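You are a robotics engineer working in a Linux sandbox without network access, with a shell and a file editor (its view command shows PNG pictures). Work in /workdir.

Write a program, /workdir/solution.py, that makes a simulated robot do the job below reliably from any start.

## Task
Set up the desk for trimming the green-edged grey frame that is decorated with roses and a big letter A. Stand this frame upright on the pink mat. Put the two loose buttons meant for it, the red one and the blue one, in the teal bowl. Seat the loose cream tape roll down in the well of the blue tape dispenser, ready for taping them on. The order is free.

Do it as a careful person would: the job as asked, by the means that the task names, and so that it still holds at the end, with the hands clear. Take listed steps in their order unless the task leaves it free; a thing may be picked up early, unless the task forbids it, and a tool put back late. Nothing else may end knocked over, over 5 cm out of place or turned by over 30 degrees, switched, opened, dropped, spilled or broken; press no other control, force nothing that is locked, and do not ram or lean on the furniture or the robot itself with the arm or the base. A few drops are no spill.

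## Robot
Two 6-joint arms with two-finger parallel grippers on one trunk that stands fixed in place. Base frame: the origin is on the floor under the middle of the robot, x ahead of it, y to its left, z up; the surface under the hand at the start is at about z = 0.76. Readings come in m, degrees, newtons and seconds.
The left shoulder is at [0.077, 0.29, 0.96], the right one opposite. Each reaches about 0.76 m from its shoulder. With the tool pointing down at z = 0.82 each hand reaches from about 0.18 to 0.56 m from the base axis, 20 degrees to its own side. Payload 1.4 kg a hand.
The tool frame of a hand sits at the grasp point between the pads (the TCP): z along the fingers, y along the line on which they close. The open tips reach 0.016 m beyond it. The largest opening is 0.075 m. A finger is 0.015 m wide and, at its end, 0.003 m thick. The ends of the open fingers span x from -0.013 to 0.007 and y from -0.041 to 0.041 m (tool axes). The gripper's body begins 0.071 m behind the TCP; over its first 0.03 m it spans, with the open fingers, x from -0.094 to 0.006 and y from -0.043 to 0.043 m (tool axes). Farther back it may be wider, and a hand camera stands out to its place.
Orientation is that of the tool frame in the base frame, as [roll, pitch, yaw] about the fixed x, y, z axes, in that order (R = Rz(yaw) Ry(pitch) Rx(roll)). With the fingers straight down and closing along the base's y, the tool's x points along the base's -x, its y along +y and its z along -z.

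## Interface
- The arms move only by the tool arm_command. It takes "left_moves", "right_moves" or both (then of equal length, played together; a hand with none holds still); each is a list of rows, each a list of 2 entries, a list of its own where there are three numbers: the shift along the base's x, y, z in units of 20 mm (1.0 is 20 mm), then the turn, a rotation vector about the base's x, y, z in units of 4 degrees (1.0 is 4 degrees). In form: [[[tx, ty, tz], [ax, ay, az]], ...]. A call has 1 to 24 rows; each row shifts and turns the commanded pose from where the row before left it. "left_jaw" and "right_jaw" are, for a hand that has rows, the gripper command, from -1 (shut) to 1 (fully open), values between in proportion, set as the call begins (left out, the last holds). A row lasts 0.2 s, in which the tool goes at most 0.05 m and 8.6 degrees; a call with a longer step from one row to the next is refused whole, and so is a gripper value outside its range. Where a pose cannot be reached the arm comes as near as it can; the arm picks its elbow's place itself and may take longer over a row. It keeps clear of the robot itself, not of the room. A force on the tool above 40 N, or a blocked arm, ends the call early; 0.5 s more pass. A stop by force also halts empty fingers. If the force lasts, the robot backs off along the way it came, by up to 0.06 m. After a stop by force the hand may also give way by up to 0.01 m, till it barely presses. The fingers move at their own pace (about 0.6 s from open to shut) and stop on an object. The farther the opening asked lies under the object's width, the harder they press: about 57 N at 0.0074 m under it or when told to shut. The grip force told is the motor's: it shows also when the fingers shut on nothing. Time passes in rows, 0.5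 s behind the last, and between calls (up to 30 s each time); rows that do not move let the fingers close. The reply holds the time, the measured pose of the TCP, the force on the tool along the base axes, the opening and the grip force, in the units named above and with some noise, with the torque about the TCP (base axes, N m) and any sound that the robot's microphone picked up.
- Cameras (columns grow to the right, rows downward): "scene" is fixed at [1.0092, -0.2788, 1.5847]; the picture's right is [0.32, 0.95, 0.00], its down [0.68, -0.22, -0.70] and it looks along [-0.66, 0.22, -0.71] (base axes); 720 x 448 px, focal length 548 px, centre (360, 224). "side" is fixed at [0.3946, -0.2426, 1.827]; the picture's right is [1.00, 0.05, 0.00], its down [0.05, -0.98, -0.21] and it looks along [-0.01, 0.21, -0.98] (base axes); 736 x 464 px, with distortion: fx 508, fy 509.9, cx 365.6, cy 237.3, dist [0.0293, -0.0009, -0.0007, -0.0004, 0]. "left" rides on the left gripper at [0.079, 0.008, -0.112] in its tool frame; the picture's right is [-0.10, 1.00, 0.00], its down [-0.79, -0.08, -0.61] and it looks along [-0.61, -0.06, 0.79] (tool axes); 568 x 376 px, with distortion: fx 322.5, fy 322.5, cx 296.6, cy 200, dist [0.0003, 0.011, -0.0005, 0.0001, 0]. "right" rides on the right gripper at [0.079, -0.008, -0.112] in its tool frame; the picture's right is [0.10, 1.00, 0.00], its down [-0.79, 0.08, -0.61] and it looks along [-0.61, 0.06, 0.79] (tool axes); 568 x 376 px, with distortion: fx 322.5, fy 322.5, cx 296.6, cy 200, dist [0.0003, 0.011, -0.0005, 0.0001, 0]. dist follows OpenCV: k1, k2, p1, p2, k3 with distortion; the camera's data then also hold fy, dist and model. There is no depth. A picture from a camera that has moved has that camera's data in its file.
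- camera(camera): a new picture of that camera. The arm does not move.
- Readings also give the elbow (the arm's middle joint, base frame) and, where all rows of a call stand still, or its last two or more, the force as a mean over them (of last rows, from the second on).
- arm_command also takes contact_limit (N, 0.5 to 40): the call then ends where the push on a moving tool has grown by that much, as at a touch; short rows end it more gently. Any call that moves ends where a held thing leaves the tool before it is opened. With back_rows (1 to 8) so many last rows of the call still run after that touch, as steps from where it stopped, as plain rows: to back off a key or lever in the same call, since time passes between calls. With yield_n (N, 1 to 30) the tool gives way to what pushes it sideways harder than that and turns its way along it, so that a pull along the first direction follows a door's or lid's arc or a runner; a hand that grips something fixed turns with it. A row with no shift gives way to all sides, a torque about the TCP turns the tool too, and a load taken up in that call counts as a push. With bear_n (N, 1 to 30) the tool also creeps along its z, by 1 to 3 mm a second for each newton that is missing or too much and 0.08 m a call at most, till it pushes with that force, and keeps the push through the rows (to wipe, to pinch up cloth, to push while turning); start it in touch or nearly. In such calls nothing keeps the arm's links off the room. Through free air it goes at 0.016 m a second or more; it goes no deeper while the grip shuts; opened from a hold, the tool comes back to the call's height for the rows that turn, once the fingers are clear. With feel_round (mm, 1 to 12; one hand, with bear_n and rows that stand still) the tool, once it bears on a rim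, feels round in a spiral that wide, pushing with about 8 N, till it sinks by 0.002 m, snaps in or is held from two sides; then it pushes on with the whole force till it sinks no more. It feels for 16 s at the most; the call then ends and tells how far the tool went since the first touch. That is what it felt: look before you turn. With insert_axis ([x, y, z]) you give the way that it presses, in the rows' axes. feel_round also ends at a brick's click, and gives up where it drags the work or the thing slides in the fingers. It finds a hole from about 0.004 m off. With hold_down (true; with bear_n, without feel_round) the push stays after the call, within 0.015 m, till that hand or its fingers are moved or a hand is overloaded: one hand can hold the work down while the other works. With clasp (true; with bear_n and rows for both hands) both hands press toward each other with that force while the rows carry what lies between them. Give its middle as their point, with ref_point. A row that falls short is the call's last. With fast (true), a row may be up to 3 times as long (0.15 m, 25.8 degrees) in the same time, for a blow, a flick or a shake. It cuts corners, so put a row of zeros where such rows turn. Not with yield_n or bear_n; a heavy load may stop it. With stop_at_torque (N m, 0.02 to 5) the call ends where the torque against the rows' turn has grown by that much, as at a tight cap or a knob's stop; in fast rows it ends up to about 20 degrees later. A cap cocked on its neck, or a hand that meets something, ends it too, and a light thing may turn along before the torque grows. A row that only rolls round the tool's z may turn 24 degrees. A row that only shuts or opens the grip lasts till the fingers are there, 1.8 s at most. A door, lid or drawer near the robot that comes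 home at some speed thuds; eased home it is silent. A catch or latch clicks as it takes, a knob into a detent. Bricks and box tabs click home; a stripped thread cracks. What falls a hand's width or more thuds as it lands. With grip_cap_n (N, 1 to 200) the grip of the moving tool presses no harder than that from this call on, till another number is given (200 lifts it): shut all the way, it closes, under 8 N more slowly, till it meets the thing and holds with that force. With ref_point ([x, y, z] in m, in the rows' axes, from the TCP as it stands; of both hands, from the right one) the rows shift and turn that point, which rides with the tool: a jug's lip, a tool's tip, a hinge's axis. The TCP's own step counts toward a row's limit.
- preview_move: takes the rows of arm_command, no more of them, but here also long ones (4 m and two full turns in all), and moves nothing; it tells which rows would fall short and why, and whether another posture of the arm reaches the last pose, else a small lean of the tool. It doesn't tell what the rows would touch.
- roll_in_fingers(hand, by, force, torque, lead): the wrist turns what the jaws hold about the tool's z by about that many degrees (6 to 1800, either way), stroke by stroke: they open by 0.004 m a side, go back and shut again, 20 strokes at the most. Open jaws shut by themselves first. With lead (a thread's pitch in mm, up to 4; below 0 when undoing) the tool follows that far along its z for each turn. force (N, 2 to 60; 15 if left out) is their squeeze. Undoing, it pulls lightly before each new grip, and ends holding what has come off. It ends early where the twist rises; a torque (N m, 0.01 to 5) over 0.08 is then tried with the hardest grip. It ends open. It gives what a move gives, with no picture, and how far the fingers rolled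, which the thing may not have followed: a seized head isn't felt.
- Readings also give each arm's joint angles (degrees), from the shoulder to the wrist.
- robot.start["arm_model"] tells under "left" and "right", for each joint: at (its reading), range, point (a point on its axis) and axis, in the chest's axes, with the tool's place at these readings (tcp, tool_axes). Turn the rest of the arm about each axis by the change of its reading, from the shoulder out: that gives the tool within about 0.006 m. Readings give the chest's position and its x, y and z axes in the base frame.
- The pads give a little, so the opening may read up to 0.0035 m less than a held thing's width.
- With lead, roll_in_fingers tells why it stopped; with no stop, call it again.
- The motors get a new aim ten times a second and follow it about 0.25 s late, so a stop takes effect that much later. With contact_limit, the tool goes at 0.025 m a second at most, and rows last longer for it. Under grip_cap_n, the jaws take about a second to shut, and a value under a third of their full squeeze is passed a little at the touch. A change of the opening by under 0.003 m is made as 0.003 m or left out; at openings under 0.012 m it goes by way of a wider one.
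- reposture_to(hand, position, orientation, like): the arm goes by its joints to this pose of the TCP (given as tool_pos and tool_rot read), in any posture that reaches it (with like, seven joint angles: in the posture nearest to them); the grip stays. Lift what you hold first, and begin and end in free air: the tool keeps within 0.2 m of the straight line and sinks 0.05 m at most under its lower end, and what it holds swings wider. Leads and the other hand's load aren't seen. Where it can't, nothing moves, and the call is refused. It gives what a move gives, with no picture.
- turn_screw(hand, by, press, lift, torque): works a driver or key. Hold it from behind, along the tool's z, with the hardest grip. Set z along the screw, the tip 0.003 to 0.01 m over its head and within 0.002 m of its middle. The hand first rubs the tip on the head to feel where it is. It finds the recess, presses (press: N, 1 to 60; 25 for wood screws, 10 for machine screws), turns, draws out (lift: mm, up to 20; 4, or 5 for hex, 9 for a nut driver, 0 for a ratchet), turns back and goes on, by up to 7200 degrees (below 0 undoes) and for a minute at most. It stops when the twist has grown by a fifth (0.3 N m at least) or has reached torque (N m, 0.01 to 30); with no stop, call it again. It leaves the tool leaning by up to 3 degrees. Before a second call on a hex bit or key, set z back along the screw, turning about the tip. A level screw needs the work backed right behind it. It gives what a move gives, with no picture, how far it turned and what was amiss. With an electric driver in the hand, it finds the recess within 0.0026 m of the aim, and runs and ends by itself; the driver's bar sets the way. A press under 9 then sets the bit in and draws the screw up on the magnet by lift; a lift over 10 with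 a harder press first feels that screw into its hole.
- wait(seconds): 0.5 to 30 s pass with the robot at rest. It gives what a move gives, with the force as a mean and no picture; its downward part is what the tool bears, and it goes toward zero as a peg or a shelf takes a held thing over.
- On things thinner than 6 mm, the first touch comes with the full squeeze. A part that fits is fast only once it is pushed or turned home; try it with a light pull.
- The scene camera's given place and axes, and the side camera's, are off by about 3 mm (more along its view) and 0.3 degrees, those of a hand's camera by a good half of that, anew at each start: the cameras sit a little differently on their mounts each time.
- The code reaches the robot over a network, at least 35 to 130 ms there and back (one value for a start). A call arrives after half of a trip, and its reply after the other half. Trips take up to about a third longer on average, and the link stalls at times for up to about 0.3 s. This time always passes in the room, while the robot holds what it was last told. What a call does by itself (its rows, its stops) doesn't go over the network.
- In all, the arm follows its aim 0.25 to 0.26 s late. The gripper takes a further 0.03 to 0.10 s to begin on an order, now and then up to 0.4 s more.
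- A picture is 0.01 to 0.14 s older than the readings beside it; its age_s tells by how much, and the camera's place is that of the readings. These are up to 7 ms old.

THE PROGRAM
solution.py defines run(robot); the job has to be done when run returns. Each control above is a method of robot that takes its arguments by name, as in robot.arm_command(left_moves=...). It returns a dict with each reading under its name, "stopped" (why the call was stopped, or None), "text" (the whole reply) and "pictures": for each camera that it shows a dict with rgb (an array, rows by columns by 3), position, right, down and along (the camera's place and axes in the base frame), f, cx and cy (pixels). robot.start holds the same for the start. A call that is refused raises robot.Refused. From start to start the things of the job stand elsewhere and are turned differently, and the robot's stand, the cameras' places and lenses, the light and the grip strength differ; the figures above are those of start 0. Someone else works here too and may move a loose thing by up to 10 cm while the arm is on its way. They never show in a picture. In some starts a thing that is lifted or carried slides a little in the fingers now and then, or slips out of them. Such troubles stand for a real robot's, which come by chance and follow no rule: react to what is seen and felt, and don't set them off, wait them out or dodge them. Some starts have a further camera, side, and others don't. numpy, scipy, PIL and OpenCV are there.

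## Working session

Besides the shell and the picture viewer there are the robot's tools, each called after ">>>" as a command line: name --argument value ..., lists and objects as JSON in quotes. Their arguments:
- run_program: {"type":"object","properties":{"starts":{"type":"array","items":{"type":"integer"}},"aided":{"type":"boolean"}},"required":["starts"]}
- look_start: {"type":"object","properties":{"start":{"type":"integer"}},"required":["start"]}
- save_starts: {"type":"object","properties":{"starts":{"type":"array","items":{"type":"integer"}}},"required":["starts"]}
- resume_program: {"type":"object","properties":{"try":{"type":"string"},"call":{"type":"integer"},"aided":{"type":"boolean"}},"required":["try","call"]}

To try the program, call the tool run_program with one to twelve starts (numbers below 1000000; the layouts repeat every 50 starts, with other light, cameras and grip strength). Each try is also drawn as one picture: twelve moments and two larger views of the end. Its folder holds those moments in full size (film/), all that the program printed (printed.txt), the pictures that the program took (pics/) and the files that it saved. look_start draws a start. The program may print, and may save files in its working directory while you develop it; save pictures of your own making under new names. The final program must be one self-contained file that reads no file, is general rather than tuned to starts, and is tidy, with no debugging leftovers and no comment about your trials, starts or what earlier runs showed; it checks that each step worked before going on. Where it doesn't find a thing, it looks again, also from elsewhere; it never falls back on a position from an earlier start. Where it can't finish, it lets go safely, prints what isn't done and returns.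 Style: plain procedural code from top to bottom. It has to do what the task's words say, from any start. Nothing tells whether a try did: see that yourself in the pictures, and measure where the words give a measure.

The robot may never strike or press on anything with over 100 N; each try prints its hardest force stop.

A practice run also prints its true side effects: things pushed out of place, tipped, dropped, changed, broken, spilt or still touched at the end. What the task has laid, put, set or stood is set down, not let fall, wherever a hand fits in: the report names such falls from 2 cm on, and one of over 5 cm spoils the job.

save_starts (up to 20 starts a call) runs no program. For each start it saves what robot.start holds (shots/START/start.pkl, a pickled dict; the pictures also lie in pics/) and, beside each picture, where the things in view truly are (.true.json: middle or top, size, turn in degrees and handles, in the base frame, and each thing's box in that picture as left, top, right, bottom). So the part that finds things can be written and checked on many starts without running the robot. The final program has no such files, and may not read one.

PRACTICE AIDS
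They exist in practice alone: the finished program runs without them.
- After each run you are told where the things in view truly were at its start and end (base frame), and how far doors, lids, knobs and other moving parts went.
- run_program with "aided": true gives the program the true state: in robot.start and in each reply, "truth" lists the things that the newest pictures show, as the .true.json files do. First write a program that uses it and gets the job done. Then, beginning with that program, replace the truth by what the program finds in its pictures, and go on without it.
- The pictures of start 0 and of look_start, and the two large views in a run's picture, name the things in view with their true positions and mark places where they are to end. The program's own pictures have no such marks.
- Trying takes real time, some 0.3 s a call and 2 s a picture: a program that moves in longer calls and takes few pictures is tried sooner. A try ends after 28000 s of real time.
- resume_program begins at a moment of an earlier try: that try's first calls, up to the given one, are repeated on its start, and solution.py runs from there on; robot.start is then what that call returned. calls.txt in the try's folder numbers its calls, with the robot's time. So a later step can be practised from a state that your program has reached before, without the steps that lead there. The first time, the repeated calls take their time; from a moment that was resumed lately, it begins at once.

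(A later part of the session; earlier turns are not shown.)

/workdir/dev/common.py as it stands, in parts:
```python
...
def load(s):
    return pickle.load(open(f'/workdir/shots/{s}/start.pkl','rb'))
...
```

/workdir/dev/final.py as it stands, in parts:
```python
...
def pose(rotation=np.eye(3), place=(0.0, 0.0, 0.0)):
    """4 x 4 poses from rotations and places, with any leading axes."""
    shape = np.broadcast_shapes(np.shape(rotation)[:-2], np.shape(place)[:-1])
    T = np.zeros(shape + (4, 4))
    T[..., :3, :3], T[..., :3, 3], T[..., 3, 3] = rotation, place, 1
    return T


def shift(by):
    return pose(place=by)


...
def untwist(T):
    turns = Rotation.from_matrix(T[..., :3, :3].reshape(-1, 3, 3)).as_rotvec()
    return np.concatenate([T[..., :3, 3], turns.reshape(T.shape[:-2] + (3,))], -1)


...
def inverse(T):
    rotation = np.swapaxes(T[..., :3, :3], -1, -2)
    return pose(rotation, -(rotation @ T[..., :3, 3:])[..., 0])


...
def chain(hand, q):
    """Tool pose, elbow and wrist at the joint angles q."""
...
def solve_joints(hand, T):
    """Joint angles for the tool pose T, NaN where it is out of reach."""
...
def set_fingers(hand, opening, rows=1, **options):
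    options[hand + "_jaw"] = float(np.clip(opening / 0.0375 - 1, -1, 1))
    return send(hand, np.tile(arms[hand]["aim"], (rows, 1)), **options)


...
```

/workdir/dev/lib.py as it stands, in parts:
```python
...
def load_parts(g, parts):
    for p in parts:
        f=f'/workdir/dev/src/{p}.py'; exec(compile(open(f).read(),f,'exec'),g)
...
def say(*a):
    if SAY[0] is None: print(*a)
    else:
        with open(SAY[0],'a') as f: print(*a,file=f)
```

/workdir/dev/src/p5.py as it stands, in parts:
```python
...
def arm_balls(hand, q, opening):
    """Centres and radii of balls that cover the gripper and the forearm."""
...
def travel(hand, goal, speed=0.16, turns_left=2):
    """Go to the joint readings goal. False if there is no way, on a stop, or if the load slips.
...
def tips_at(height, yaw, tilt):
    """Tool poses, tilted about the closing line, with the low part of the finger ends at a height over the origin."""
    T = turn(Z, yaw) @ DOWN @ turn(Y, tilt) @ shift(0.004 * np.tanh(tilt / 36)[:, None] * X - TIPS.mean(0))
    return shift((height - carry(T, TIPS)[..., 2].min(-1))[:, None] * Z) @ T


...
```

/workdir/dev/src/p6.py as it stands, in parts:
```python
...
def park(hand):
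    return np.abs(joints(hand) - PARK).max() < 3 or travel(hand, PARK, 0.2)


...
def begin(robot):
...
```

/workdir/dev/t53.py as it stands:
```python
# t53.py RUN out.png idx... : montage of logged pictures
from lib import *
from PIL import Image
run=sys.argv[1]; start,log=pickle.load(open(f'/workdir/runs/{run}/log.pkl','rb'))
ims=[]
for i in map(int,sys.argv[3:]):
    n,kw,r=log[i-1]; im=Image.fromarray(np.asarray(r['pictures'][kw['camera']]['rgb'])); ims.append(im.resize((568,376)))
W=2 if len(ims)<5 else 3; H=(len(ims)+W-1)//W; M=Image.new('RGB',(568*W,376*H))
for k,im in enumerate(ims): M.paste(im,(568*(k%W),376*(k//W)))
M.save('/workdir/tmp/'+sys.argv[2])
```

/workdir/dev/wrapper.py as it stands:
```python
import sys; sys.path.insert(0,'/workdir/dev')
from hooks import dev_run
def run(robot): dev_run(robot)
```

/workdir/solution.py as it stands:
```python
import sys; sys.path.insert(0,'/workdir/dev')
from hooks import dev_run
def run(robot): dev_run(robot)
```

```bash
cd /workdir/dev; python3 t53.py 029_start38 m.png 283 363 367 281; python3 - <<'E'
from lib import *
start,log=pickle.load(open('/workdir/runs/029_start38/log.pkl','rb'))
for i in (279,364,365,368):
    n,kw,r=log[i-1]
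    print(i,[l for l in r['text'].splitlines() if not l.startswith(('left','chest'))])
print(start.get('text','')[:0], [k for k in start])
E
grep "^PLAN red\|^down 3\|^down [1-9][0-9]" ../runs/029_start38/say.txt | cut -c1-150 | tail -32
```

```text
279 ['time: 355.0', 'right_tool_pos: [0.1837, 0.0943, 0.8322]', 'right_tool_rot: [177.4, -8.9, 176.5]', 'right_contact_force: [0.8, 0.1, 1.3]', 'right_torque: [-0.04, -0.03, 0.04]', 'right_finger_gap: 0.0395', 'right_grasp_force: 0.1', 'right_joint angles: [63.3, 41.5, 0.0, 84.1, 55.4, 80.8, 67.0]', 'right_elbow: [0.1478, -0.126, 1.1581]', "right joints allow a turn about the tool's z of: [10.0, -20.0]"]
364 ['time: 578.2', 'right_tool_pos: [0.1861, 0.0823, 0.8021]', 'right_tool_rot: [-179.6, -33.1, 161.9]', 'right_contact_force: [3.4, 2.9, -1.4]', 'right_torque: [-0.03, -0.04, 0.02]', 'right_finger_gap: 0.0395', 'right_grasp_force: 0.1', 'right_joint angles: [54.2, 51.2, 0.0, 85.1, 55.3, 58.8, 69.0]', 'right_elbow: [0.1919, -0.1168, 1.125]', "right joints allow a turn about the tool's z of: [0.0, -40.0]"]
365 ['time: 579.2', 'right_tool_pos: [0.186, 0.0823, 0.8021]', 'right_tool_rot: [-179.6, -33.1, 161.9]', 'right_contact_force: [4.6, 3.6, -1.7]', 'right_torque: [-0.06, 0.0, 0.09]', 'right_finger_gap: 0.0395', 'right_grasp_force: 0.1', 'right_joint angles: [54.2, 51.2, 0.0, 85.1, 55.3, 58.8, 69.0]', 'right_elbow: [0.1919, -0.1168, 1.125]', "right hand out of reach, approached as far as the arm can: row 2 (row 2: the arm would meet the robot's body; short by 0.005 m and 0.0 degrees)", "right joints allow a turn about the tool's z of: [0.0, -40.0]"]
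368 ['time: 581.2', 'right_tool_pos: [0.1859, 0.0823, 0.8022]', 'right_tool_rot: [-179.6, -33.1, 161.9]', 'right_contact_force: [3.7, 2.8, -2.1]', 'right_torque: [-0.05, -0.04, 0.05]', 'right_finger_gap: 0.0395', 'right_grasp_force: 0.0', 'right_joint angles: [54.2, 51.2, 0.0, 85.1, 55.3, 58.8, 69.0]', 'right_elbow: [0.192, -0.1171, 1.126]', "right hand out of reach, approached as far as the arm can: row 2 (row 2: the arm would meet the robot's body; short by 0.007 m and 0.0 degrees)", "right joints allow a turn about the tool's z of: [0.0, -40.0]"]
 ['stopped', 'text', 'time', 'left_tool_pos', 'left_tool_rot', 'left_contact_force', 'left_torque', 'left_finger_gap', 'left_grasp_force', 'left_joint angles', 'left_elbow', 'right_tool_pos', 'right_tool_rot', 'right_contact_force', 'right_torque', 'right_finger_gap', 'right_grasp_force', 'right_joint angles', 'right_elbow', 'chest position', 'chest axes', 'truth', 'pictures', 'arm_model']
PLAN red button right final 7.1 place [ 0.558 -0.235  0.776] skew [  0.   0. -30.] q [59. 40. 97. 39. 92. 94.] [ 4. 59. 59. 59. 93. 98.]
PLAN red button right final 4.5 place [ 0.558 -0.236  0.776] skew [0. 0. 0.] q [65. 46. 90. 45. 81. 69.] [ 13.  59.  58.  55.  91. -57.]
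PLAN red button right final 4.1 place [ 0.558 -0.236  0.776] skew [0. 0. 0.] q [65. 46. 89. 45. 81. 69.] [ 13.  59.  58.  55.  91. -57.]
PLAN red button left STOPOVER 4.5 place [0.265 0.08  0.76 ] skew [0. 0. 0.] q [ 47.  30. 123.  38.  81.  49.] [ 31.  36. 113.  40.  79.  62.]
PLAN red button right final 5.0 place [ 0.558 -0.236  0.776] skew [  0.   0. -15.] q [56. 54. 88. 48. 58. 71.] [ 3. 59. 60. 57. 88. 97.]
down 31.0 [  3.6  -0.8 -35.7]
down 31.3 [  4.5  -0.4 -35.4]
PLAN red button right final 5.4 place [ 0.558 -0.236  0.776] skew [0. 0. 0.] q [65. 46. 90. 45. 81. 69.] [ 13.  59.  58.  54.  91. -57.]
PLAN red button right final 5.0 place [ 0.558 -0.236  0.776] skew [0. 0. 0.] q [65. 46. 90. 45. 81. 69.] [ 13.  54.  67.  51.  89. -87.]
PLAN red button right final 5.4 place [ 0.558 -0.236  0.776] skew [0. 0. 0.] q [65. 46. 91. 45. 81. 69.] [ 13.  59.  58.  55.  91. -57.]
PLAN red button right final 5.0 place [ 0.558 -0.236  0.776] skew [0. 0. 0.] q [61. 53. 82. 53. 71. 63.] [ 17.  54.  70.  51. 100. -99.]
down 37.2 [  1.3  -0.3 -40.2]
PLAN red button right final 4.3 place [ 0.558 -0.236  0.776] skew [0. 0. 0.] q [66. 46. 90. 45. 81. 69.] [ 5. 62. 54. 56. 92. 54.]
PLAN red button right STOPOVER 4.3 place [0.265 0.08  0.76 ] skew [0. 0. 0.] q [65. 46. 90. 45. 81. 69.] [55. 59. 66. 59. 82. 59.]
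PLAN red button right final 4.9 place [ 0.559 -0.236  0.776] skew [0. 0. 0.] q [61. 53. 82. 53. 71. 63.] [ 1. 59. 60. 57. 84. 95.]
down 36.5 [  1.3  -0.2 -39.4]
PLAN red button left STOPOVER 4.2 place [0.265 0.08  0.76 ] skew [0. 0. 0.] q [ 48.  30. 123.  38.  81.  49.] [ 31.  36. 112.  41.  79.  62.]
PLAN red button right final 5.4 place [ 0.558 -0.236  0.776] skew [0. 0. 0.] q [65. 46. 91. 45. 81. 69.] [ 13.  59.  59.  54.  91. -57.]
```

View /workdir/tmp/m.png

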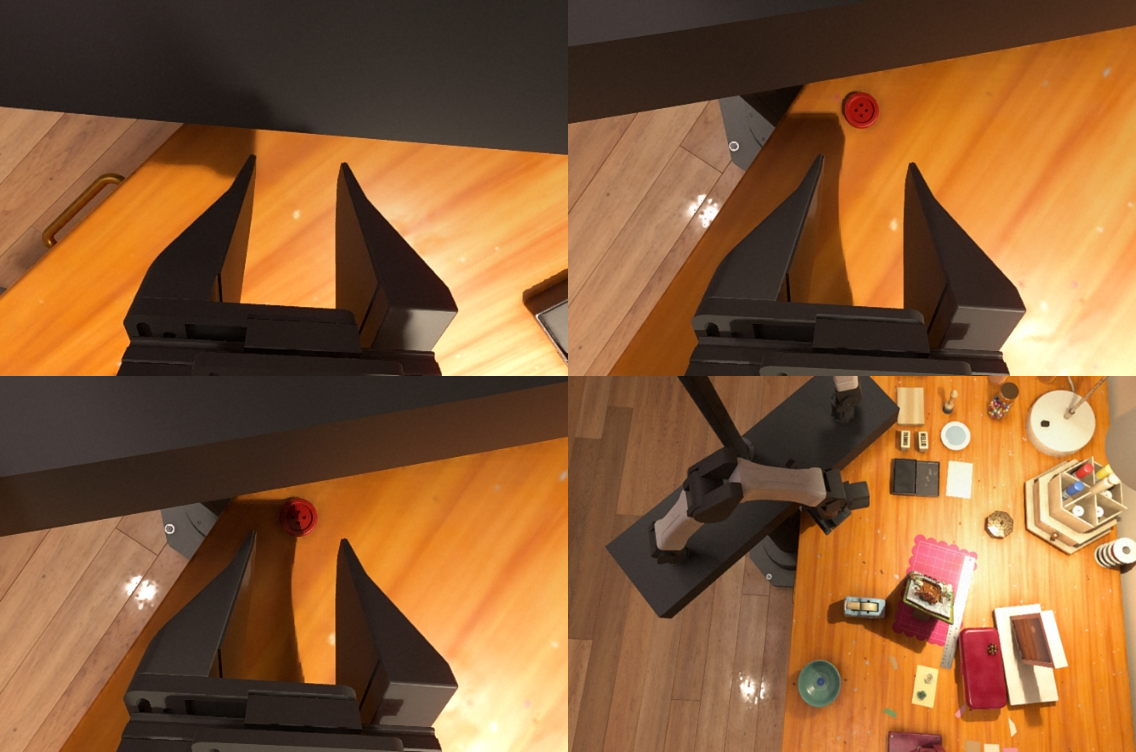

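```bash
cd /workdir/dev; cat > probe.py <<'E'
import sys; sys.path.insert(0,'/workdir/dev')
from lib import *
import re
def run(robot):
    g={}; load_parts(g,['p1','p2','p3','p4','p5','p6']); globals().update({k:v for k,v in g.items() if not k.startswith('__') and k!='run'})
    begin(robot); park('left'); h='right'; travel(h,np.array([55.,20,110,45,90,60]))
    out=[]
    for opening in (0.04,0.03):
      set_fingers(h,opening,3)
      for y in (0.08,):
        for yaw in ((0,15,-15,30,90) if opening==0.04 else (0,15,90)):
            for tilt in (0,12,24,36,48,60,-12):
                best=None
                for s in (0,):
                    T0=chain(h,arms[h]['aim'])[0]; G=tips_at(0.0,np.array([float(yaw)]),np.array([float(tilt)]))[0]
                    A=shift([0.3,y,DESK+0.06])@G; B=shift([0.3,y,DESK])@G; C=shift([0.1,y,DESK])@G
                    P=np.array([T0,A,B,C]); rows=np.stack([np.diff(P[:,:3,3],axis=0)/0.02,np.degrees(untwist(P[1:]@inverse(P[:-1]))[:,3:])/4],1).tolist()
                    try: t=robot.preview_move(right_moves=rows)['text']
                    except robot.Refused as e: t='REFUSED '+str(e)
                    say(opening,y,yaw,tilt,'toolx',G[:3,0].round(2),'z',G[:3,2].round(2),'|',t.replace('\n',' ')[:330])
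E
cp probe.py ../solution.py
```

```text
(no output)
```

>>> run_program --starts '[38]' --aided true

```text
start 38: the program ran to its end; ended at 13 s after 60 calls; force stops 0; side effects: none; picture: runs/030_start38/film.png
truly, at the start (base frame, m): decorated letter frame middle [0.35, 0.142, 0.829], turned -88.0 degrees; pink craft mat middle [0.607, 0.183, 0.761], turned -58.0 degrees; button middle [0.244, 0.064, 0.762], turned -58.0 degrees; bead bowl middle [0.564, -0.231, 0.783], turned 150.0 degrees; button middle [0.446, -0.144, 0.762], turned -179.0 degrees; tape roll middle [0.46, 0.05, 0.785], turned -35.0 degrees; tape dispenser well top [0.507, -0.002, 0.77], turned -45.0 degrees; frame strut middle [0.397, 0.148, 0.8], turned to 59.5 degrees (shut 0.0, open 60.0); tape strip middle [0.477, -0.032, 0.816], turned -45.0 degrees; ink pad middle [0.325, 0.368, 0.768], turned -45.0 degrees; tape dispenser middle [0.502, -0.007, 0.788], turned -45.0 degrees; rubber stamp middle [0.219, 0.417, 0.774], turned -45.0 degrees; middle desk drawer middle [0.447, 0.022, 0.653], slid to 0.0 (shut 0.0, open 0.32); rubber stamp middle [0.258, 0.456, 0.774], turned -40.0 degrees; chipboard card middle [0.417, 0.467, 0.761], turned -49.0 degrees; sequin pot lid middle [0.666, 0.173, 0.778], turned -45.0 degrees
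truly, at the end (base frame, m): decorated letter frame middle [0.35, 0.142, 0.829], turned -88.0 degrees; pink craft mat middle [0.607, 0.183, 0.761], turned -58.0 degrees; button middle [0.244, 0.064, 0.762], turned -58.0 degrees; bead bowl middle [0.564, -0.231, 0.783], turned 150.0 degrees; button middle [0.446, -0.144, 0.762], turned -179.0 degrees; tape roll middle [0.46, 0.05, 0.785], turned -35.0 degrees; tape dispenser well top [0.507, -0.002, 0.77], turned -45.0 degrees; frame strut middle [0.397, 0.148, 0.8], turned to 59.5 degrees (shut 0.0, open 60.0); tape strip middle [0.477, -0.032, 0.816], turned -45.0 degrees; tape dispenser middle [0.502, -0.007, 0.788], turned -45.0 degrees; middle desk drawer middle [0.447, 0.022, 0.653], slid to 0.0 (shut 0.0, open 0.32); paint dauber middle [0.23, 0.598, 0.801], turned -45.0 degrees; bead jar lid middle [0.339, 0.707, 0.849], turned -45.0 degrees; rubber stamp middle [0.258, 0.456, 0.774], turned -40.0 degrees; rubber stamp middle [0.219, 0.417, 0.774], turned -45.0 degrees; wooden plaque middle [0.145, 0.513, 0.766], turned -42.0 degrees
truly, parts that move: frame strut turns from 0 (shut) to 60 (open) degrees: 59.5 at the start, 59.5 to 59.5 on the way, 59.5 at the end; middle desk drawer slides from 0 (shut) to 320 (open) mm: 0 at the start, 0 to 0 on the way, 0 at the end
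```

```bash
cd /workdir/dev; cp wrapper.py ../solution.py; grep toolx ../runs/030_start38/say.txt | head -2; grep toolx ../runs/030_start38/say.txt | sed -E 's/toolx.*\|//; s/the arm would meet the robot.s body/BODY/g' | cut -c1-150 | awk '{k=$1" "$3; s=$0; sub(/^[^ ]* [^ ]* [^ ]* /,"",s); print k": "s}' | sed -E 's/(Nothing moved|nothing moved)[^:]*//' | cut -c1-140 | head -35
```

```text
0.04 0.08 0 0 toolx [-1.  0. -0.] z [ 0.  0. -1.] | right hand would fall short: row 3 (row 3: the arm would meet the robot's body; short by 0.07 m and 0.0 degrees; no clear posture reaches the last pose from here)
0.04 0.08 0 12 toolx [-0.98  0.    0.21] z [-0.21  0.   -0.98] | right hand would fall short: row 3 (row 3: the arm would meet the robot's body; short by 0.064 m and 0.0 degrees; no clear posture reaches the last pose from here)
0.04 0: 0  right hand would fall short: row 3 (row 3: BODY; short by 0.07 m and 0.0 degrees; no clear posture reaches the last pose from her
0.04 0: 12  right hand would fall short: row 3 (row 3: BODY; short by 0.064 m and 0.0 degrees; no clear posture reaches the last pose from h
0.04 0: 24  right hand would fall short: row 1, 2, 3 (row 1: joint 4 at its end (1 is at the shoulder); short by 0.014 m and 3.0 degrees; no
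0.04 0: 36  right hand would fall short: row 1, 2, 3 (row 1: joint 4 at its end (1 is at the shoulder); short by 0.032 m and 10.0 degrees; n
0.04 0: 48  right hand would fall short: row 1, 2, 3 (row 1: joint 4 at its end (1 is at the shoulder); short by 0.045 m and 18.0 degrees; n
0.04 0: 60  right hand would fall short: row 1, 2, 3 (row 1: joint 4 at its end (1 is at the shoulder); short by 0.056 m and 27.0 degrees; n
0.04 0: -12  right hand would fall short: row 3 (row 3: BODY; short by 0.087 m and 0.0 degrees; no clear posture reaches the last pose from 
0.04 15: 0  right hand would fall short: row 3 (row 3: BODY; short by 0.081 m and 0.0 degrees; no clear posture reaches the last pose from h
0.04 15: 12  right hand would fall short: row 1, 3 (row 1: joint 4 at its end (1 is at the shoulder); short by 0.004 m and 1.0 degrees; no c
0.04 15: 24  right hand would fall short: row 1, 2, 3 (row 1: joint 4 at its end (1 is at the shoulder); short by 0.027 m and 7.0 degrees; n
0.04 15: 36  right hand would fall short: row 1, 2, 3 (row 1: joint 4 at its end (1 is at the shoulder); short by 0.044 m and 15.0 degrees; 
0.04 15: 48  right hand would fall short: row 1, 2, 3 (row 1: joint 4 at its end (1 is at the shoulder); short by 0.056 m and 24.0 degrees; 
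0.04 15: 60  right hand would fall short: row 1, 2, 3 (row 1: joint 4 at its end (1 is at the shoulder); short by 0.066 m and 33.0 degrees; 
0.04 15: -12  right hand would fall short: row 3 (row 3: BODY; short by 0.095 m and 0.0 degrees; no clear posture reaches the last pose from
0.04 -15: 0  right hand would fall short: row 3 (row 3: BODY; short by 0.08 m and 0.0 degrees; no clear posture reaches the last pose from h
0.04 -15: 12  right hand would fall short: row 3 (row 3: BODY; short by 0.072 m and 0.0 degrees; no clear posture reaches the last pose from
0.04 -15: 24  right hand would fall short: row 3 (row 3: BODY; short by 0.066 m and 0.0 degrees; no clear posture reaches the last pose from
0.04 -15: 36  right hand would fall short: row 1, 2, 3 (row 1: joint 4 at its end (1 is at the shoulder); short by 0.012 m and 4.0 degrees; 
0.04 -15: 48  right hand would fall short: row 1, 2, 3 (row 1: joint 4 at its end (1 is at the shoulder); short by 0.028 m and 11.0 degrees;
0.04 -15: 60  right hand would fall short: row 1, 2, 3 (row 1: joint 4 at its end (1 is at the shoulder); short by 0.04 m and 20.0 degrees; 
0.04 -15: -12  right hand would fall short: row 3 (row 3: BODY; short by 0.095 m and 0.0 degrees; no clear posture reaches the last pose fro
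0.04 30: 0  right hand would fall short: row 3 (row 3: BODY; short by 0.091 m and 0.0 degrees; no clear posture reaches the last pose from h
0.04 30: 12  right hand would fall short: row 1, 2, 3 (row 1: joint 4 at its end (1 is at the shoulder); short by 0.012 m and 3.0 degrees; n
0.04 30: 24  right hand would fall short: row 1, 2, 3 (row 1: joint 4 at its end (1 is at the shoulder); short by 0.036 m and 12.0 degrees; 
0.04 30: 36  right hand would fall short: row 1, 2, 3 (row 1: joint 4 at its end (1 is at the shoulder); short by 0.052 m and 22.0 degrees; 
0.04 30: 48  right hand would fall short: row 1, 2, 3 (row 1: joint 4 at its end (1 is at the shoulder); short by 0.064 m and 30.0 degrees; 
0.04 30: 60  right hand would fall short: row 1, 2, 3 (row 1: joint 4 at its end (1 is at the shoulder); short by 0.073 m and 40.0 degrees; 
0.04 30: -12  right hand would fall short: row 3 (row 3: BODY; short by 0.103 m and 0.0 degrees; no clear posture reaches the last pose from
0.04 90: 0  right hand would fall short: row 3 (row 3: BODY; short by 0.109 m and 0.0 degrees; no clear posture reaches the last pose from h
0.04 90: 12  right hand would fall short: row 1, 2, 3 (row 1: joint 4 at its end (1 is at the shoulder); short by 0.015 m and 11.0 degrees; 
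0.04 90: 24  right hand would fall short: row 1, 2, 3 (row 1: joint 4 at its end (1 is at the shoulder); short by 0.046 m and 37.0 degrees; 
0.04 90: 36  right hand would fall short: row 1, 2, 3 (row 1: joint 4 at its end (1 is at the shoulder); short by 0.064 m and 51.0 degrees; 
0.04 90: 48  right hand would fall short: row 1, 2, 3 (row 1: joint 4 at its end (1 is at the shoulder); short by 0.075 m and 63.0 degrees; 
0.04 90: 60  right hand would fall short: row 1, 2, 3 (row 1: joint 4 at its end (1 is at the shoulder); short by 0.083 m and 72.0 degrees; 
0.04 90: -12  right hand would fall short: row 3 (row 3: BODY; short by 0.109 m and 0.0 degrees; no clear posture reaches the last pose from
```

```bash
cd /workdir/dev; cat > t80.py <<'E'
from lib import *
import re
g={}; load_parts(g,['p1','p2','p3','p4','p5','p6']); globals().update({k:v for k,v in g.items() if not k.startswith('__')})
arms['right']={'error':np.zeros(18)}; tree=cKDTree(STAND)
def rep(tag,T,op):
    q=solve_joints('right',T); o=[]
    for opening in (op,0.075):
        c,r=arm_balls('right',q,opening); d=tree.query(c)[0]-r; k=d.argmin(); o.append((round(d[k]*1e3,1),k,(c[k]*1e3).round().tolist()))
    print(tag,*o)
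for l in open('/workdir/runs/030_start38/say.txt'):
    m=re.match(r'(\S+) (\S+) (\S+) (\S+) toolx.*short: row 3 \(row 3: the arm would meet.*short by (\S+) m',l)
    if m:
        op,y,yaw,tilt,s=map(float,m.groups()); rep((op,yaw,tilt,0.1+s),shift([0.1+s,y,DESK])@tips_at(0.0,np.array([yaw]),np.array([tilt]))[0],op)
start,log=pickle.load(open('/workdir/runs/029_start38/log.pkl','rb')); seen=set()
for i,(n,kw,r) in enumerate(log):
    if n!='camera' and "robot's body" in r['text'] and 'right_moves' in kw:
        key=tuple(np.round(r['right_tool_pos'],2))
        if key not in seen: seen.add(key); rep(i+1,pose(Rotation.from_euler('xyz',r['right_tool_rot'],degrees=True).as_matrix(),r['right_tool_pos']),0.04)
n=0
for d in sorted(glob.glob('/workdir/runs/02*')):
    if os.path.exists(d+'/log.pkl'):
        start,log=pickle.load(open(d+'/log.pkl','rb')); k=[i+1 for i,(n,kw,r) in enumerate(log) if "robot's body" in r.get('text','')]
        if k: print(os.path.basename(d),k[:10])
E
python3 t80.py
```

```text
(0.04, 0.0, 0.0, 0.17) (np.float64(-3.5), np.int64(33), [183.0, 80.0, 856.0]) (np.float64(-3.5), np.int64(33), [183.0, 80.0, 856.0])
(0.04, 0.0, 12.0, 0.164) (np.float64(8.2), np.int64(13), [177.0, 110.0, 813.0]) (np.float64(7.1), np.int64(12), [177.0, 32.0, 813.0])
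(0.04, 0.0, -12.0, 0.187) (np.float64(-5.3), np.int64(33), [181.0, 80.0, 858.0]) (np.float64(-5.3), np.int64(33), [181.0, 80.0, 858.0])
(0.04, 15.0, 0.0, 0.181) (np.float64(1.6), np.int64(34), [186.0, 110.0, 856.0]) (np.float64(1.6), np.int64(34), [186.0, 110.0, 856.0])
(0.04, 15.0, -12.0, 0.195) (np.float64(-3.7), np.int64(34), [181.0, 105.0, 858.0]) (np.float64(-3.7), np.int64(34), [181.0, 105.0, 858.0])
(0.04, -15.0, 0.0, 0.18) (np.float64(0.7), np.int64(32), [185.0, 50.0, 856.0]) (np.float64(0.7), np.int64(32), [185.0, 50.0, 856.0])
(0.04, -15.0, 12.0, 0.172) (np.float64(6.9), np.int64(12), [177.0, 48.0, 813.0]) (np.float64(4.1), np.int64(12), [173.0, 31.0, 813.0])
(0.04, -15.0, 24.0, 0.166) (np.float64(10.3), np.int64(12), [180.0, 45.0, 810.0]) (np.float64(7.4), np.int64(12), [176.0, 28.0, 810.0])
(0.04, -15.0, -12.0, 0.195) (np.float64(-3.7), np.int64(32), [181.0, 55.0, 858.0]) (np.float64(-3.7), np.int64(32), [181.0, 55.0, 858.0])
(0.04, 30.0, 0.0, 0.191) (np.float64(3.4), np.int64(34), [188.0, 110.0, 856.0]) (np.float64(-0.8), np.int64(13), [170.0, 123.0, 814.0])
(0.04, 30.0, -12.0, 0.203) (np.float64(-2.4), np.int64(34), [183.0, 101.0, 858.0]) (np.float64(-2.4), np.int64(34), [183.0, 101.0, 858.0])
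(0.04, 90.0, 0.0, 0.20900000000000002) (np.float64(-4.9), np.int64(28), [181.0, 159.0, 856.0]) (np.float64(-5.9), np.int64(17), [162.0, 124.0, 814.0])
(0.04, 90.0, -12.0, 0.20900000000000002) (np.float64(-3.9), np.int64(34), [181.0, 74.0, 858.0]) (np.float64(-11.8), np.int64(25), [158.0, 145.0, 855.0])
(0.03, 0.0, 0.0, 0.17) (np.float64(-3.5), np.int64(33), [183.0, 80.0, 856.0]) (np.float64(-3.5), np.int64(33), [183.0, 80.0, 856.0])
(0.03, 0.0, 12.0, 0.164) (np.float64(6.3), np.int64(13), [177.0, 105.0, 813.0]) (np.float64(7.1), np.int64(12), [177.0, 32.0, 813.0])
(0.03, 0.0, -12.0, 0.187) (np.float64(-5.3), np.int64(33), [181.0, 80.0, 858.0]) (np.float64(-5.3), np.int64(33), [181.0, 80.0, 858.0])
(0.03, 15.0, 0.0, 0.18) (np.float64(0.7), np.int64(34), [185.0, 110.0, 856.0]) (np.float64(0.7), np.int64(34), [185.0, 110.0, 856.0])
(0.03, 15.0, -12.0, 0.194) (np.float64(-4.6), np.int64(34), [180.0, 105.0, 858.0]) (np.float64(-4.6), np.int64(34), [180.0, 105.0, 858.0])
(0.03, 90.0, 0.0, 0.20600000000000002) (np.float64(-7.9), np.int64(28), [178.0, 158.0, 856.0]) (np.float64(-7.9), np.int64(28), [178.0, 158.0, 856.0])
(0.03, 90.0, -12.0, 0.20500000000000002) (np.float64(-7.6), np.int64(34), [177.0, 74.0, 858.0]) (np.float64(-9.1), np.int64(25), [154.0, 145.0, 855.0])
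365 (np.float64(17.6), np.int64(8), [187.0, 55.0, 816.0]) (np.float64(11.9), np.int64(8), [182.0, 38.0, 817.0])
488 (np.float64(14.1), np.int64(4), [178.0, 67.0, 812.0]) (np.float64(14.3), np.int64(4), [177.0, 50.0, 812.0])
496 (np.float64(14.4), np.int64(8), [178.0, 55.0, 804.0]) (np.float64(13.1), np.int64(8), [177.0, 38.0, 804.0])
029_start38 [365, 368, 369, 370, 372, 375, 376, 377, 488, 489]
```

```bash
cd /workdir/dev; ls; ls src; wc -l src/*.py; ls inject.txt 2>&1; cat src/p5.py
```

```text
__pycache__
base0.py
base1.py
brief.sh
build.py
cache.py
common.py
e1.py
e2.py
e_fix1.py
e_fix2.py
e_fix3.py
edit.py
ev.py
evr.sh
evs.py
evv.py
exp1.py
exp2.py
fallback1.py
final.py
hooks.py
kin.py
lib.py
mkviews.py
pics.py
probe.py
reg.py
regall.py
sh.py
show.sh
snap.py
src
src_v1
src_v2
src_v3
src_v4
src_v5
src_v6
t1.py
t10.py
t10h.py
t11.py
t2.py
t20.py
t21.py
t22.py
t23.py
t24.py
t25.py
t3.py
t30.py
t31.py
t32.py
t33.py
t4.py
t40.py
t41.py
t42.py
t43.py
t44.py
t45.py
t46.py
t47.py
t48.py
t5.py
t50.py
t51.py
t52.py
t53.py
t54.py
t55.py
t6.py
t60.py
t61.py
t62.py
t63.py
t64.py
t65.py
t66.py
t67.py
t68.py
t69.py
t7.py
t70.py
t71.py
t72.py
t73.py
t74.py
t75.py
t76.py
t77.py
t78.py
t79.py
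t8.py
t80.py
t9.py
wrapper.py
p1.py
p2.py
p3.py
p4.py
p4a.py
p5.py
p6.py
  290 src/p1.py
  233 src/p2.py
  270 src/p3.py
   63 src/p4.py
   25 src/p4a.py
  318 src/p5.py
  506 src/p6.py
 1705 total
ls: cannot access 'inject.txt': No such file or directory
# ---------------------------------------------------------------- keeping clear

STAND = np.vstack([block(span(0.04, 0.16, 0.02), span(-0.44, 0.44, 0.02), [0.82, 0.855]),
                   block([0.02, 0.06, 0.1], [-0.34, -0.3, -0.26, 0.26, 0.3, 0.34], span(0.87, 1.0, 0.02)),
                   block([-0.02], [-0.02, 0.02], span(0.87, 1.5, 0.02))])
FINGER_BALLS = 26


def arm_balls(hand, q, opening):
    """Centres and radii of balls that cover the gripper and the forearm."""
    finger = [(0.003, 0.001, 0.011, 0.005), (-0.004, 0.001, 0.011, 0.005), (0.001, 0.003, 0, 0.007),
              (-0.01, 0.003, 0, 0.007), (0, 0.006, -0.017, 0.01), (-0.02, 0.006, -0.017, 0.01)]
    finger += [(x, 0.01, -0.038, 0.013) for x in (-0.002, -0.022, -0.042)]
    finger += [(x, 0.014, -0.063, 0.017) for x in (-0.004, -0.03, -0.055, -0.08)]
    balls = [(x, side * (opening / 2 + y), z, r) for x, y, z, r in finger for side in (-1, 1)]
    balls += [(x, y, -0.08, 0.026) for x in (-0.077, -0.044, -0.011) for y in (-0.028, 0, 0.028)]
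    balls += [(-0.044, 0, z, 0.046) for z in (-0.12, -0.16, -0.2)]
    balls += [(0.087, 0.008 * SIDE[hand], -0.124, 0.022), (0.055, 0, -0.14, 0.018), (0.02, 0, -0.155, 0.018)]
    balls = np.array(balls)
    _, elbow, wrist = chain(hand, q + arms[hand]["error"][:6])
    forearm = elbow[..., None, :] + np.linspace(0, 1, 5)[:, None] * (wrist - elbow)[..., None, :]
    return np.concatenate([carry(true_pose(hand, q), balls[:, :3]), forearm], -2), np.r_[balls[:, 3], [0.055] * 5]


def obstacles(hand, *ignored, other_at=PARK):
    centres, radii = arm_balls(OTHER[hand], other_at, 0.075)
    shell = centres[:, None] + radii[:, None, None] * np.vstack([np.eye(3), -np.eye(3)])
    parts = [STAND, state["clutter"], state["unsure"], shell.reshape(-1, 3)] + [body(name) for name in things if name not in ignored]
    return cKDTree(np.vstack(parts))


def clearance(hand, q, opening, tree, load=None, touching=False):
    """The least distance from the arm, and from the points that it carries, to the desk and the obstacles."""
    centres, radii = arm_balls(hand, q, opening)
    if load is not None:
        centres, radii = np.concatenate([centres, carry(true_pose(hand, q), load)], -2), np.r_[radii, np.zeros(len(load))]
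    height = centres[..., 2] - DESK + 0.03 * touching * (np.arange(len(radii)) < FINGER_BALLS)
    return (np.minimum(tree.query(centres, distance_upper_bound=0.1)[0], height) - radii).min(-1).clip(max=0.045)


def elbow_room(hand, q):
    """From 0 to 1: how wide a berth the low parts of the arm give the clutter, whose thin parts may be unseen."""
    centres, radii = arm_balls(hand, q, 0.04)
    above = np.maximum(centres[..., 2] - radii - DESK - 0.18, 0)
    return ramp((room(state["aside"], centres) - radii + 3 * above).min(-1), -0.03, 0.1)


def overhang(hand, q, tree, load):
    """From 0 to 1: how surely the points that the hand carries would land on something if they fell."""
    points = carry(true_pose(hand, q), load[::3])
    points[..., 2] += DESK - points[..., 2].min(-1, keepdims=True)
    return ramp(tree.query(points, distance_upper_bound=0.03)[0].min(-1), 0.025, 0.01)


def load_of(hand):
    """The name of what the hand has taken, and its pose in the tool's axes."""
    return state["held"].get(hand, (None, None))


def near_frame(hand, q):
    """Whether the arm is so low and so near the standing frame that someone could move this into its way."""
    if "frame" not in things:
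        return np.zeros(q.shape[:-1], bool)
    centres, radii = arm_balls(hand, q, gap(hand))
    away = np.linalg.norm(centres[..., :2] - things["frame"][:2, 3], axis=-1) - radii
    return ((away < 0.19) & (centres[..., 2] - radii < DESK + 0.155)).any(-1)


def step_lengths(hand, ways):
    places = true_pose(hand, ways)[..., :3, 3]
    steps = np.linalg.norm(np.diff(places, axis=-2, prepend=places[..., :1, :]), axis=-1)
    return steps + 0.002 * np.abs(np.diff(ways, axis=-2, prepend=ways[..., :1, :])).max(-1)


def find_way(hand, goal):
    """Joint readings along a short way to the goal that keeps clear, and low with a load. None if there is none."""
    name, grip = load_of(hand)
    tree, start = obstacles(hand, name, other_at=joints(OTHER[hand])), joints(hand)
    load = None if name is None else carry(grip, MODELS[name]["body"][::1 + len(MODELS[name]["body"]) // 150])
    ends = clearance(hand, np.array([start, goal]), gap(hand), tree, load)

    def through(bends, count):
        corners = np.broadcast_arrays(start, *np.moveaxis(bends.clip(LOW + 2, HIGH - 2), -2, 0), goal)
        return np.concatenate([np.linspace(a, b, count, axis=-2) for a, b in zip(corners, corners[1:])], -2)

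    def best_bends(bends, least):
        """Of these pairs of bends, that of the best way, or None if none keeps clear; and how crowded that way gets."""
        ways = through(bends, 13)
        steps, free = step_lengths(hand, ways), clearance(hand, ways, gap(hand), tree, load)
        gone, heights = steps.cumsum(1), true_pose(hand, ways)[..., 2, 3]
        wanted = np.minimum(ends[0] + 0.1 * gone, ends[1] + 0.1 * (gone[:, -1:] - gone)) - 0.004
        safe = (free >= np.minimum(wanted, least)).all(1)
        crowding = 1 - elbow_room(hand, ways)
        risk = 8 * (heights - heights[0, [0, -1]].max()).clip(0) if name else 3 * near_frame(hand, ways)
        if name == "frame":
            risk += 3 * overhang(hand, ways, tree, load)
        cost = (steps * (1 + 6 * ramp(free, 0.03, 0) ** 2 + 2 * crowding + risk)).sum(1)
        best = np.argmin(np.where(safe, cost, np.inf))
        return bends[best] if safe[best] else None, crowding[best].max() - crowding[best, [0, -1]].max()

    def stir(count):
        return rng.normal(size=(count, 2, 6)) * [6, 6, 8, 9, 7, 7]

    for count, wildness in [(1, 0.0), (70, 1.0), (150, 2.0), (300, 3.0)]:
        least = 0.03 - 0.006 * wildness
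        direct = start + np.sort(rng.uniform(0, 1, (count, 2, 1)), 1) * (goal - start)
        detour = wildness * rng.uniform(0.15, 1, (count, 1, 1)) * (stir(count) + [0, -12, 0, 6, 0, 0])
        bends, crowded = best_bends(direct + detour, least)
        if bends is not None and (wildness or crowded < 0.2):
            break
    else:
        return None
    for size in (0.6, 0.4, 0.25) if name or near_frame(hand, through(bends, 13)).any() else ():
        bends = best_bends(bends + size * np.linspace(0, 1, 60)[:, None, None] * stir(60), least)[0]
    return through(bends, 30)


def frame_moved():
    before = {"frame": things["frame"]}
    refit("frame", fixed_views(), close=False)
    return moved_since(before)


def travel(hand, goal, speed=0.16, turns_left=2):
    """Go to the joint readings goal. False if there is no way, on a stop, or if the load slips.

    With the frame or near it the arm goes in short legs, and looks before each whether the frame is still as it was.
    """
    name = load_of(hand)[0]
    way = find_way(hand, goal) if margin(goal) > -1 else None
    if way is None:
        return False
    legs = np.ceil(np.cumsum(step_lengths(hand, way) * (near_frame(hand, way) | (name == "frame"))) / 0.045)
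    for leg in np.unique(legs[1:]):
        if name and not holding(hand):
            return False
        if name == "frame" and regauge(hand, [close_view(hand)] + fixed_views(), 0.018):
            return False
        if name != "frame" and leg and frame_moved():
            still_free = clearance(hand, goal, gap(hand), obstacles(hand, name, other_at=joints(OTHER[hand]))) > 0.01
            return still_free and turns_left > 0 and travel(hand, goal, speed, turns_left - 1)
        if not follow(hand, way[legs == leg], speed):
            return False
    if name is None and np.abs(arms[hand]["aim"] - arms[hand]["drag"] - joints(hand)).max() > 1.5:
        arms[hand]["aim"] = joints(hand) + arms[hand]["drag"]
    return True


# ---------------------------------------------------------------- choosing grasps and places

DOWN = turn(Y, 180.0)
OPENING = {"frame": 0.058, "roll": 0.048, "red button": 0.04, "blue button": 0.04}
WIDTH = {"frame": (0.006, 0.032), "roll": (0.0145, 0.022), "red button": (0.014, 0.025), "blue button": (0.014, 0.025)}
HOME = {"frame": None, "roll": "dispenser", "red button": "bowl", "blue button": "bowl"}
TIPS = block([-0.004, 0.007], [0.0], [0.016])
RELEASE = 0.047


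def lift(name):
    return shift((0.042 if name == "frame" else 0.05) * Z)


def back(name):
    return shift((-0.066 if name == "frame" else -0.055) * Z)


def tips_at(height, yaw, tilt):
    """Tool poses, tilted about the closing line, with the low part of the finger ends at a height over the origin."""
    T = turn(Z, yaw) @ DOWN @ turn(Y, tilt) @ shift(0.004 * np.tanh(tilt / 36)[:, None] * X - TIPS.mean(0))
    return shift((height - carry(T, TIPS)[..., 2].min(-1))[:, None] * Z) @ T


def grasps(name):
    """Tool poses, in the thing's axes, at which it can be held, and what each costs."""
    if name == "frame":
        table = np.array([(x, lean, flip) for lean in range(-90, 91, 15) for x in (-0.045, 0.053) for flip in (-90, 90)
                          if abs(lean) <= 15 or lean * x < 0], float)
        x, lean, flip = table.T
        T = BOARD @ shift(np.stack([x, 0.14 + 0 * x, 0.006 + 0 * x], 1)) @ turn(Z, lean) @ turn(X, 90.0) @ turn(Z, flip + 90)
        return T, 0.15 * (x > 0) + 0.3 * (lean / 90) ** 2
    if name == "roll":
        yaw, tilt = block([-90.0, 90.0], span(-60, 50, 10)).T
        return tips_at(ROLL_RADIUS + 0.01, yaw, tilt), 0.4 * (tilt / 45) ** 2 + 0.3 * (tilt / 45) ** 4
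    tilt = span(-36, 36, 12)
    return tips_at(0.0, 0.0, tilt), 1.5 * (tilt / 45) ** 2


def berth(name, T):
    """How far, up to 0.06 m, the thing at the poses T would keep from the clutter and the other things."""
    tree = cKDTree(np.vstack([state["clutter"]] + [body(other) for other in things if other != name]))
    points = MODELS[name]["body"]
    points = points[(points[:, 2] < 0.03) | (np.arange(len(points)) % 7 == 0)]
    return tree.query(carry(T, points), distance_upper_bound=0.06)[0].min(-1).clip(max=0.06)


def goals(name):
    """Poses at which the thing is to be let go, and what each costs."""
    if name == "frame":
        middle = PLAN[state["mat"] > 0].mean(0)
        spots_on_mat = PLAN[::2, ::2][state["mat"][::2, ::2] > 0.045]
        T = shift(spots_on_mat[:, None] + 0.002 * Z) @ turn(Z, span(0, 350, 10))
        T = T[room(state["mat"], carry(T, FEET)).min(-1) > 0.007]
        edge, free = room(state["mat"], carry(T, FEET)).min(-1), berth(name, T)
        costs = 2 * (ramp(edge, 0.022, 0.005) ** 2 + ramp(free, 0.028, 0.01) ** 2 + np.linalg.norm(T[:, :3, 3] - middle, axis=1))
        return T[free > 0.012], costs[free > 0.012]
    if name == "roll":
        return things["dispenser"] @ shift((RELEASE - ROLL_RADIUS) * Z) @ turn(Z, np.array([-90.0, 90.0])), np.zeros(2)
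    yaws, heights = span(0, 345, 15), [0.016, 0.025]
    yaw, heading, tilt, height = np.vstack([block(yaws, [0], [0], heights), block(yaws, yaws[::2], [16, 32, 46], heights)]).T
    T = things["bowl"] @ shift(height[:, None] * Z) @ turn(Z, heading) @ turn(X, tilt) @ turn(Z, yaw - heading)
    return T, 0.4 * (tilt / 32) ** 2 + 100 * (height - heights[0])


def stations(name, T):
    """The tool at the thing, lifted with it, and drawn back from it."""
    return np.stack([T, lift(name) @ T, T @ back(name)], -3)


def ease(hand, name, T):
    """How well the joints reach the stations of the tool poses T: at most 1, and very low where they don't."""
    spare = margin(joints_for(hand, stations(name, T))).min(-1)
    return np.where(spare > 1.5, ramp(spare, 0, 16) - 0.5 * (1 + T[..., 2, 2]), -99)


def space(hand, name, T, opening, tree):
    """How well the arm keeps clear at the stations of the reachable tool poses T."""
    q = joints_for(hand, stations(name, T))
    free = clearance(hand, q, opening, tree, touching=True).min(-1)
    return np.where(free > 0.002, 1.5 * ramp(free, 0, 0.02) + 1.5 * elbow_room(hand, q[:, 0]), -99)


def blindness(hand, name, T, tree):
    """From 0 to 1: how much is in the way of the hand's camera as the tool comes up to the poses T."""
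    eyes, targets = (T @ back(name) @ arms[hand]["mount"])[:, None, :3, 3], T[:, None, :3, 3]
    sight = eyes + span(0, 0.75, 0.075)[:, None] * (targets - eyes)
    return ramp(tree.query(sight, distance_upper_bound=0.03)[0].min(-1), 0.028, 0.014)


def best_places(hand, name, holds, places, costs):
    """For each hold (a tool pose in the thing's axes) the best of the places, and its score."""
    scores = np.array([ease(hand, name, places @ hold) - costs for hold in holds])
    order = np.argsort(-scores + rng.uniform(0, 0.15, scores.shape), axis=1)[:, :max(16, 300 // len(holds))]
    scores = np.take_along_axis(scores, order, 1)
    able = scores > -50
    tree = obstacles(hand, name, "dispenser" if name == "roll" else None)
    scores[able] += space(hand, name, (places[order] @ holds[:, None])[able], WIDTH[name][1] + 0.008, tree)
    return places[order[np.arange(len(holds)), scores.argmax(1)]], scores.max(1)


def sources(name):
    """Poses as from which the thing can be taken, and what each costs.

    Frame and roll turn a little to meet fingers that close askew. The roll and the buttons are the same all round.
    """
    if "button" in name:
        return things[name] @ turn(Z, span(0, 345, 15)), np.zeros(24)
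    if name == "frame":
        pivot, (yaw, lean, spin) = shift(0.048 * Y), block(span(-24, 24, 12), [0], [0]).T
    elif not resting_on(name):
        pivot, (yaw, lean, spin) = shift(0.04 * Z), block(span(-30, 30, 15), span(-24, 24, 12), span(-45, 45, 15)).T
    else:
        pivot, (yaw, lean, spin) = np.eye(4), np.zeros((3, 1))
    spun = shift(ROLL_RADIUS * Z) @ turn(X, spin) @ shift(-ROLL_RADIUS * Z)
    T = things[name] @ pivot @ turn(Z, yaw) @ turn(Y, lean) @ inverse(pivot) @ spun
    return T, np.abs(yaw) / 15 + np.abs(lean) / 10 + 0.4 * (spin / 45) ** 2


def plan_move(name, places, costs):
    """The best hand, grasp and place for moving a thing to one of the places, or None."""
    holds, hold_costs = grasps(name)
    starts, start_costs = sources(name)
    plans = []
    for hand in SIDE:
        T = starts[:, None] @ holds
        scores = ease(hand, name, T) - hold_costs - start_costs[:, None]
        scores += 0.3 * min(state["setbacks"].count(name), 3) * rng.uniform(-1, 1, scores.shape)
        able = scores > -50
        tree = obstacles(hand, name, resting_on(name))
        scores[able] += space(hand, name, T[able], OPENING[name], tree) - blindness(hand, name, T[able], tree)
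        picks = np.nonzero(scores.max(0) > -50)[0]
        if len(picks) and len(places):
            for k, place, score in zip(picks, *best_places(hand, name, holds[picks], places, costs)):
                start = scores[:, k].argmax()
                plans.append({"name": name, "hand": hand, "hold": holds[k], "place": place, "score": score + scores[start, k],
                              "skew": inverse(things[name]) @ starts[start]})
    return best_plan([plan for plan in plans if plan["score"] > -50])


def best_plan(plans):
    return max(plans, key=lambda plan: plan["score"], default=None)


def resting_on(name):
    return "dispenser" if name == "roll" and things[name][2, 3] > DESK + 0.006 else None


def free_places(name):
    """Poses on the bare desk at which the thing could be set down, and what each costs."""
    T = standing(*block(span(0.265, 0.615, 0.035), span(-0.32, 0.36, 0.04), span(0, 330, 30)).T)
    T = T[(room(state["desk"], T[:, :3, 3]) > 0.08) & (room(state["mat"], T[:, :3, 3]) == 0)]
    free = berth(name, T)
    costs = 2 * np.linalg.norm(T[:, :3, 3] - things[name][:3, 3], axis=1) - 0.7 * ramp(free, 0.03, 0.06)
    return T[free > 0.03], costs[free > 0.03]


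def stopovers(name):
    """Free places from which one of the hands could take the thing to its goal."""
    T, free_costs = free_places(name)
    holds, hold_costs = grasps(name)
    places, costs = goals(name)
    onward = np.full(len(T), -99.0)
    for hand in SIDE if len(places) and len(T) else ():
        for hold, score in zip(holds, best_places(hand, name, holds, places, costs)[1] - hold_costs):
            if score > -50:
                onward = np.maximum(onward, ease(hand, name, T @ hold) + score)
    return T[onward > -50], (free_costs - onward)[onward > -50]
```

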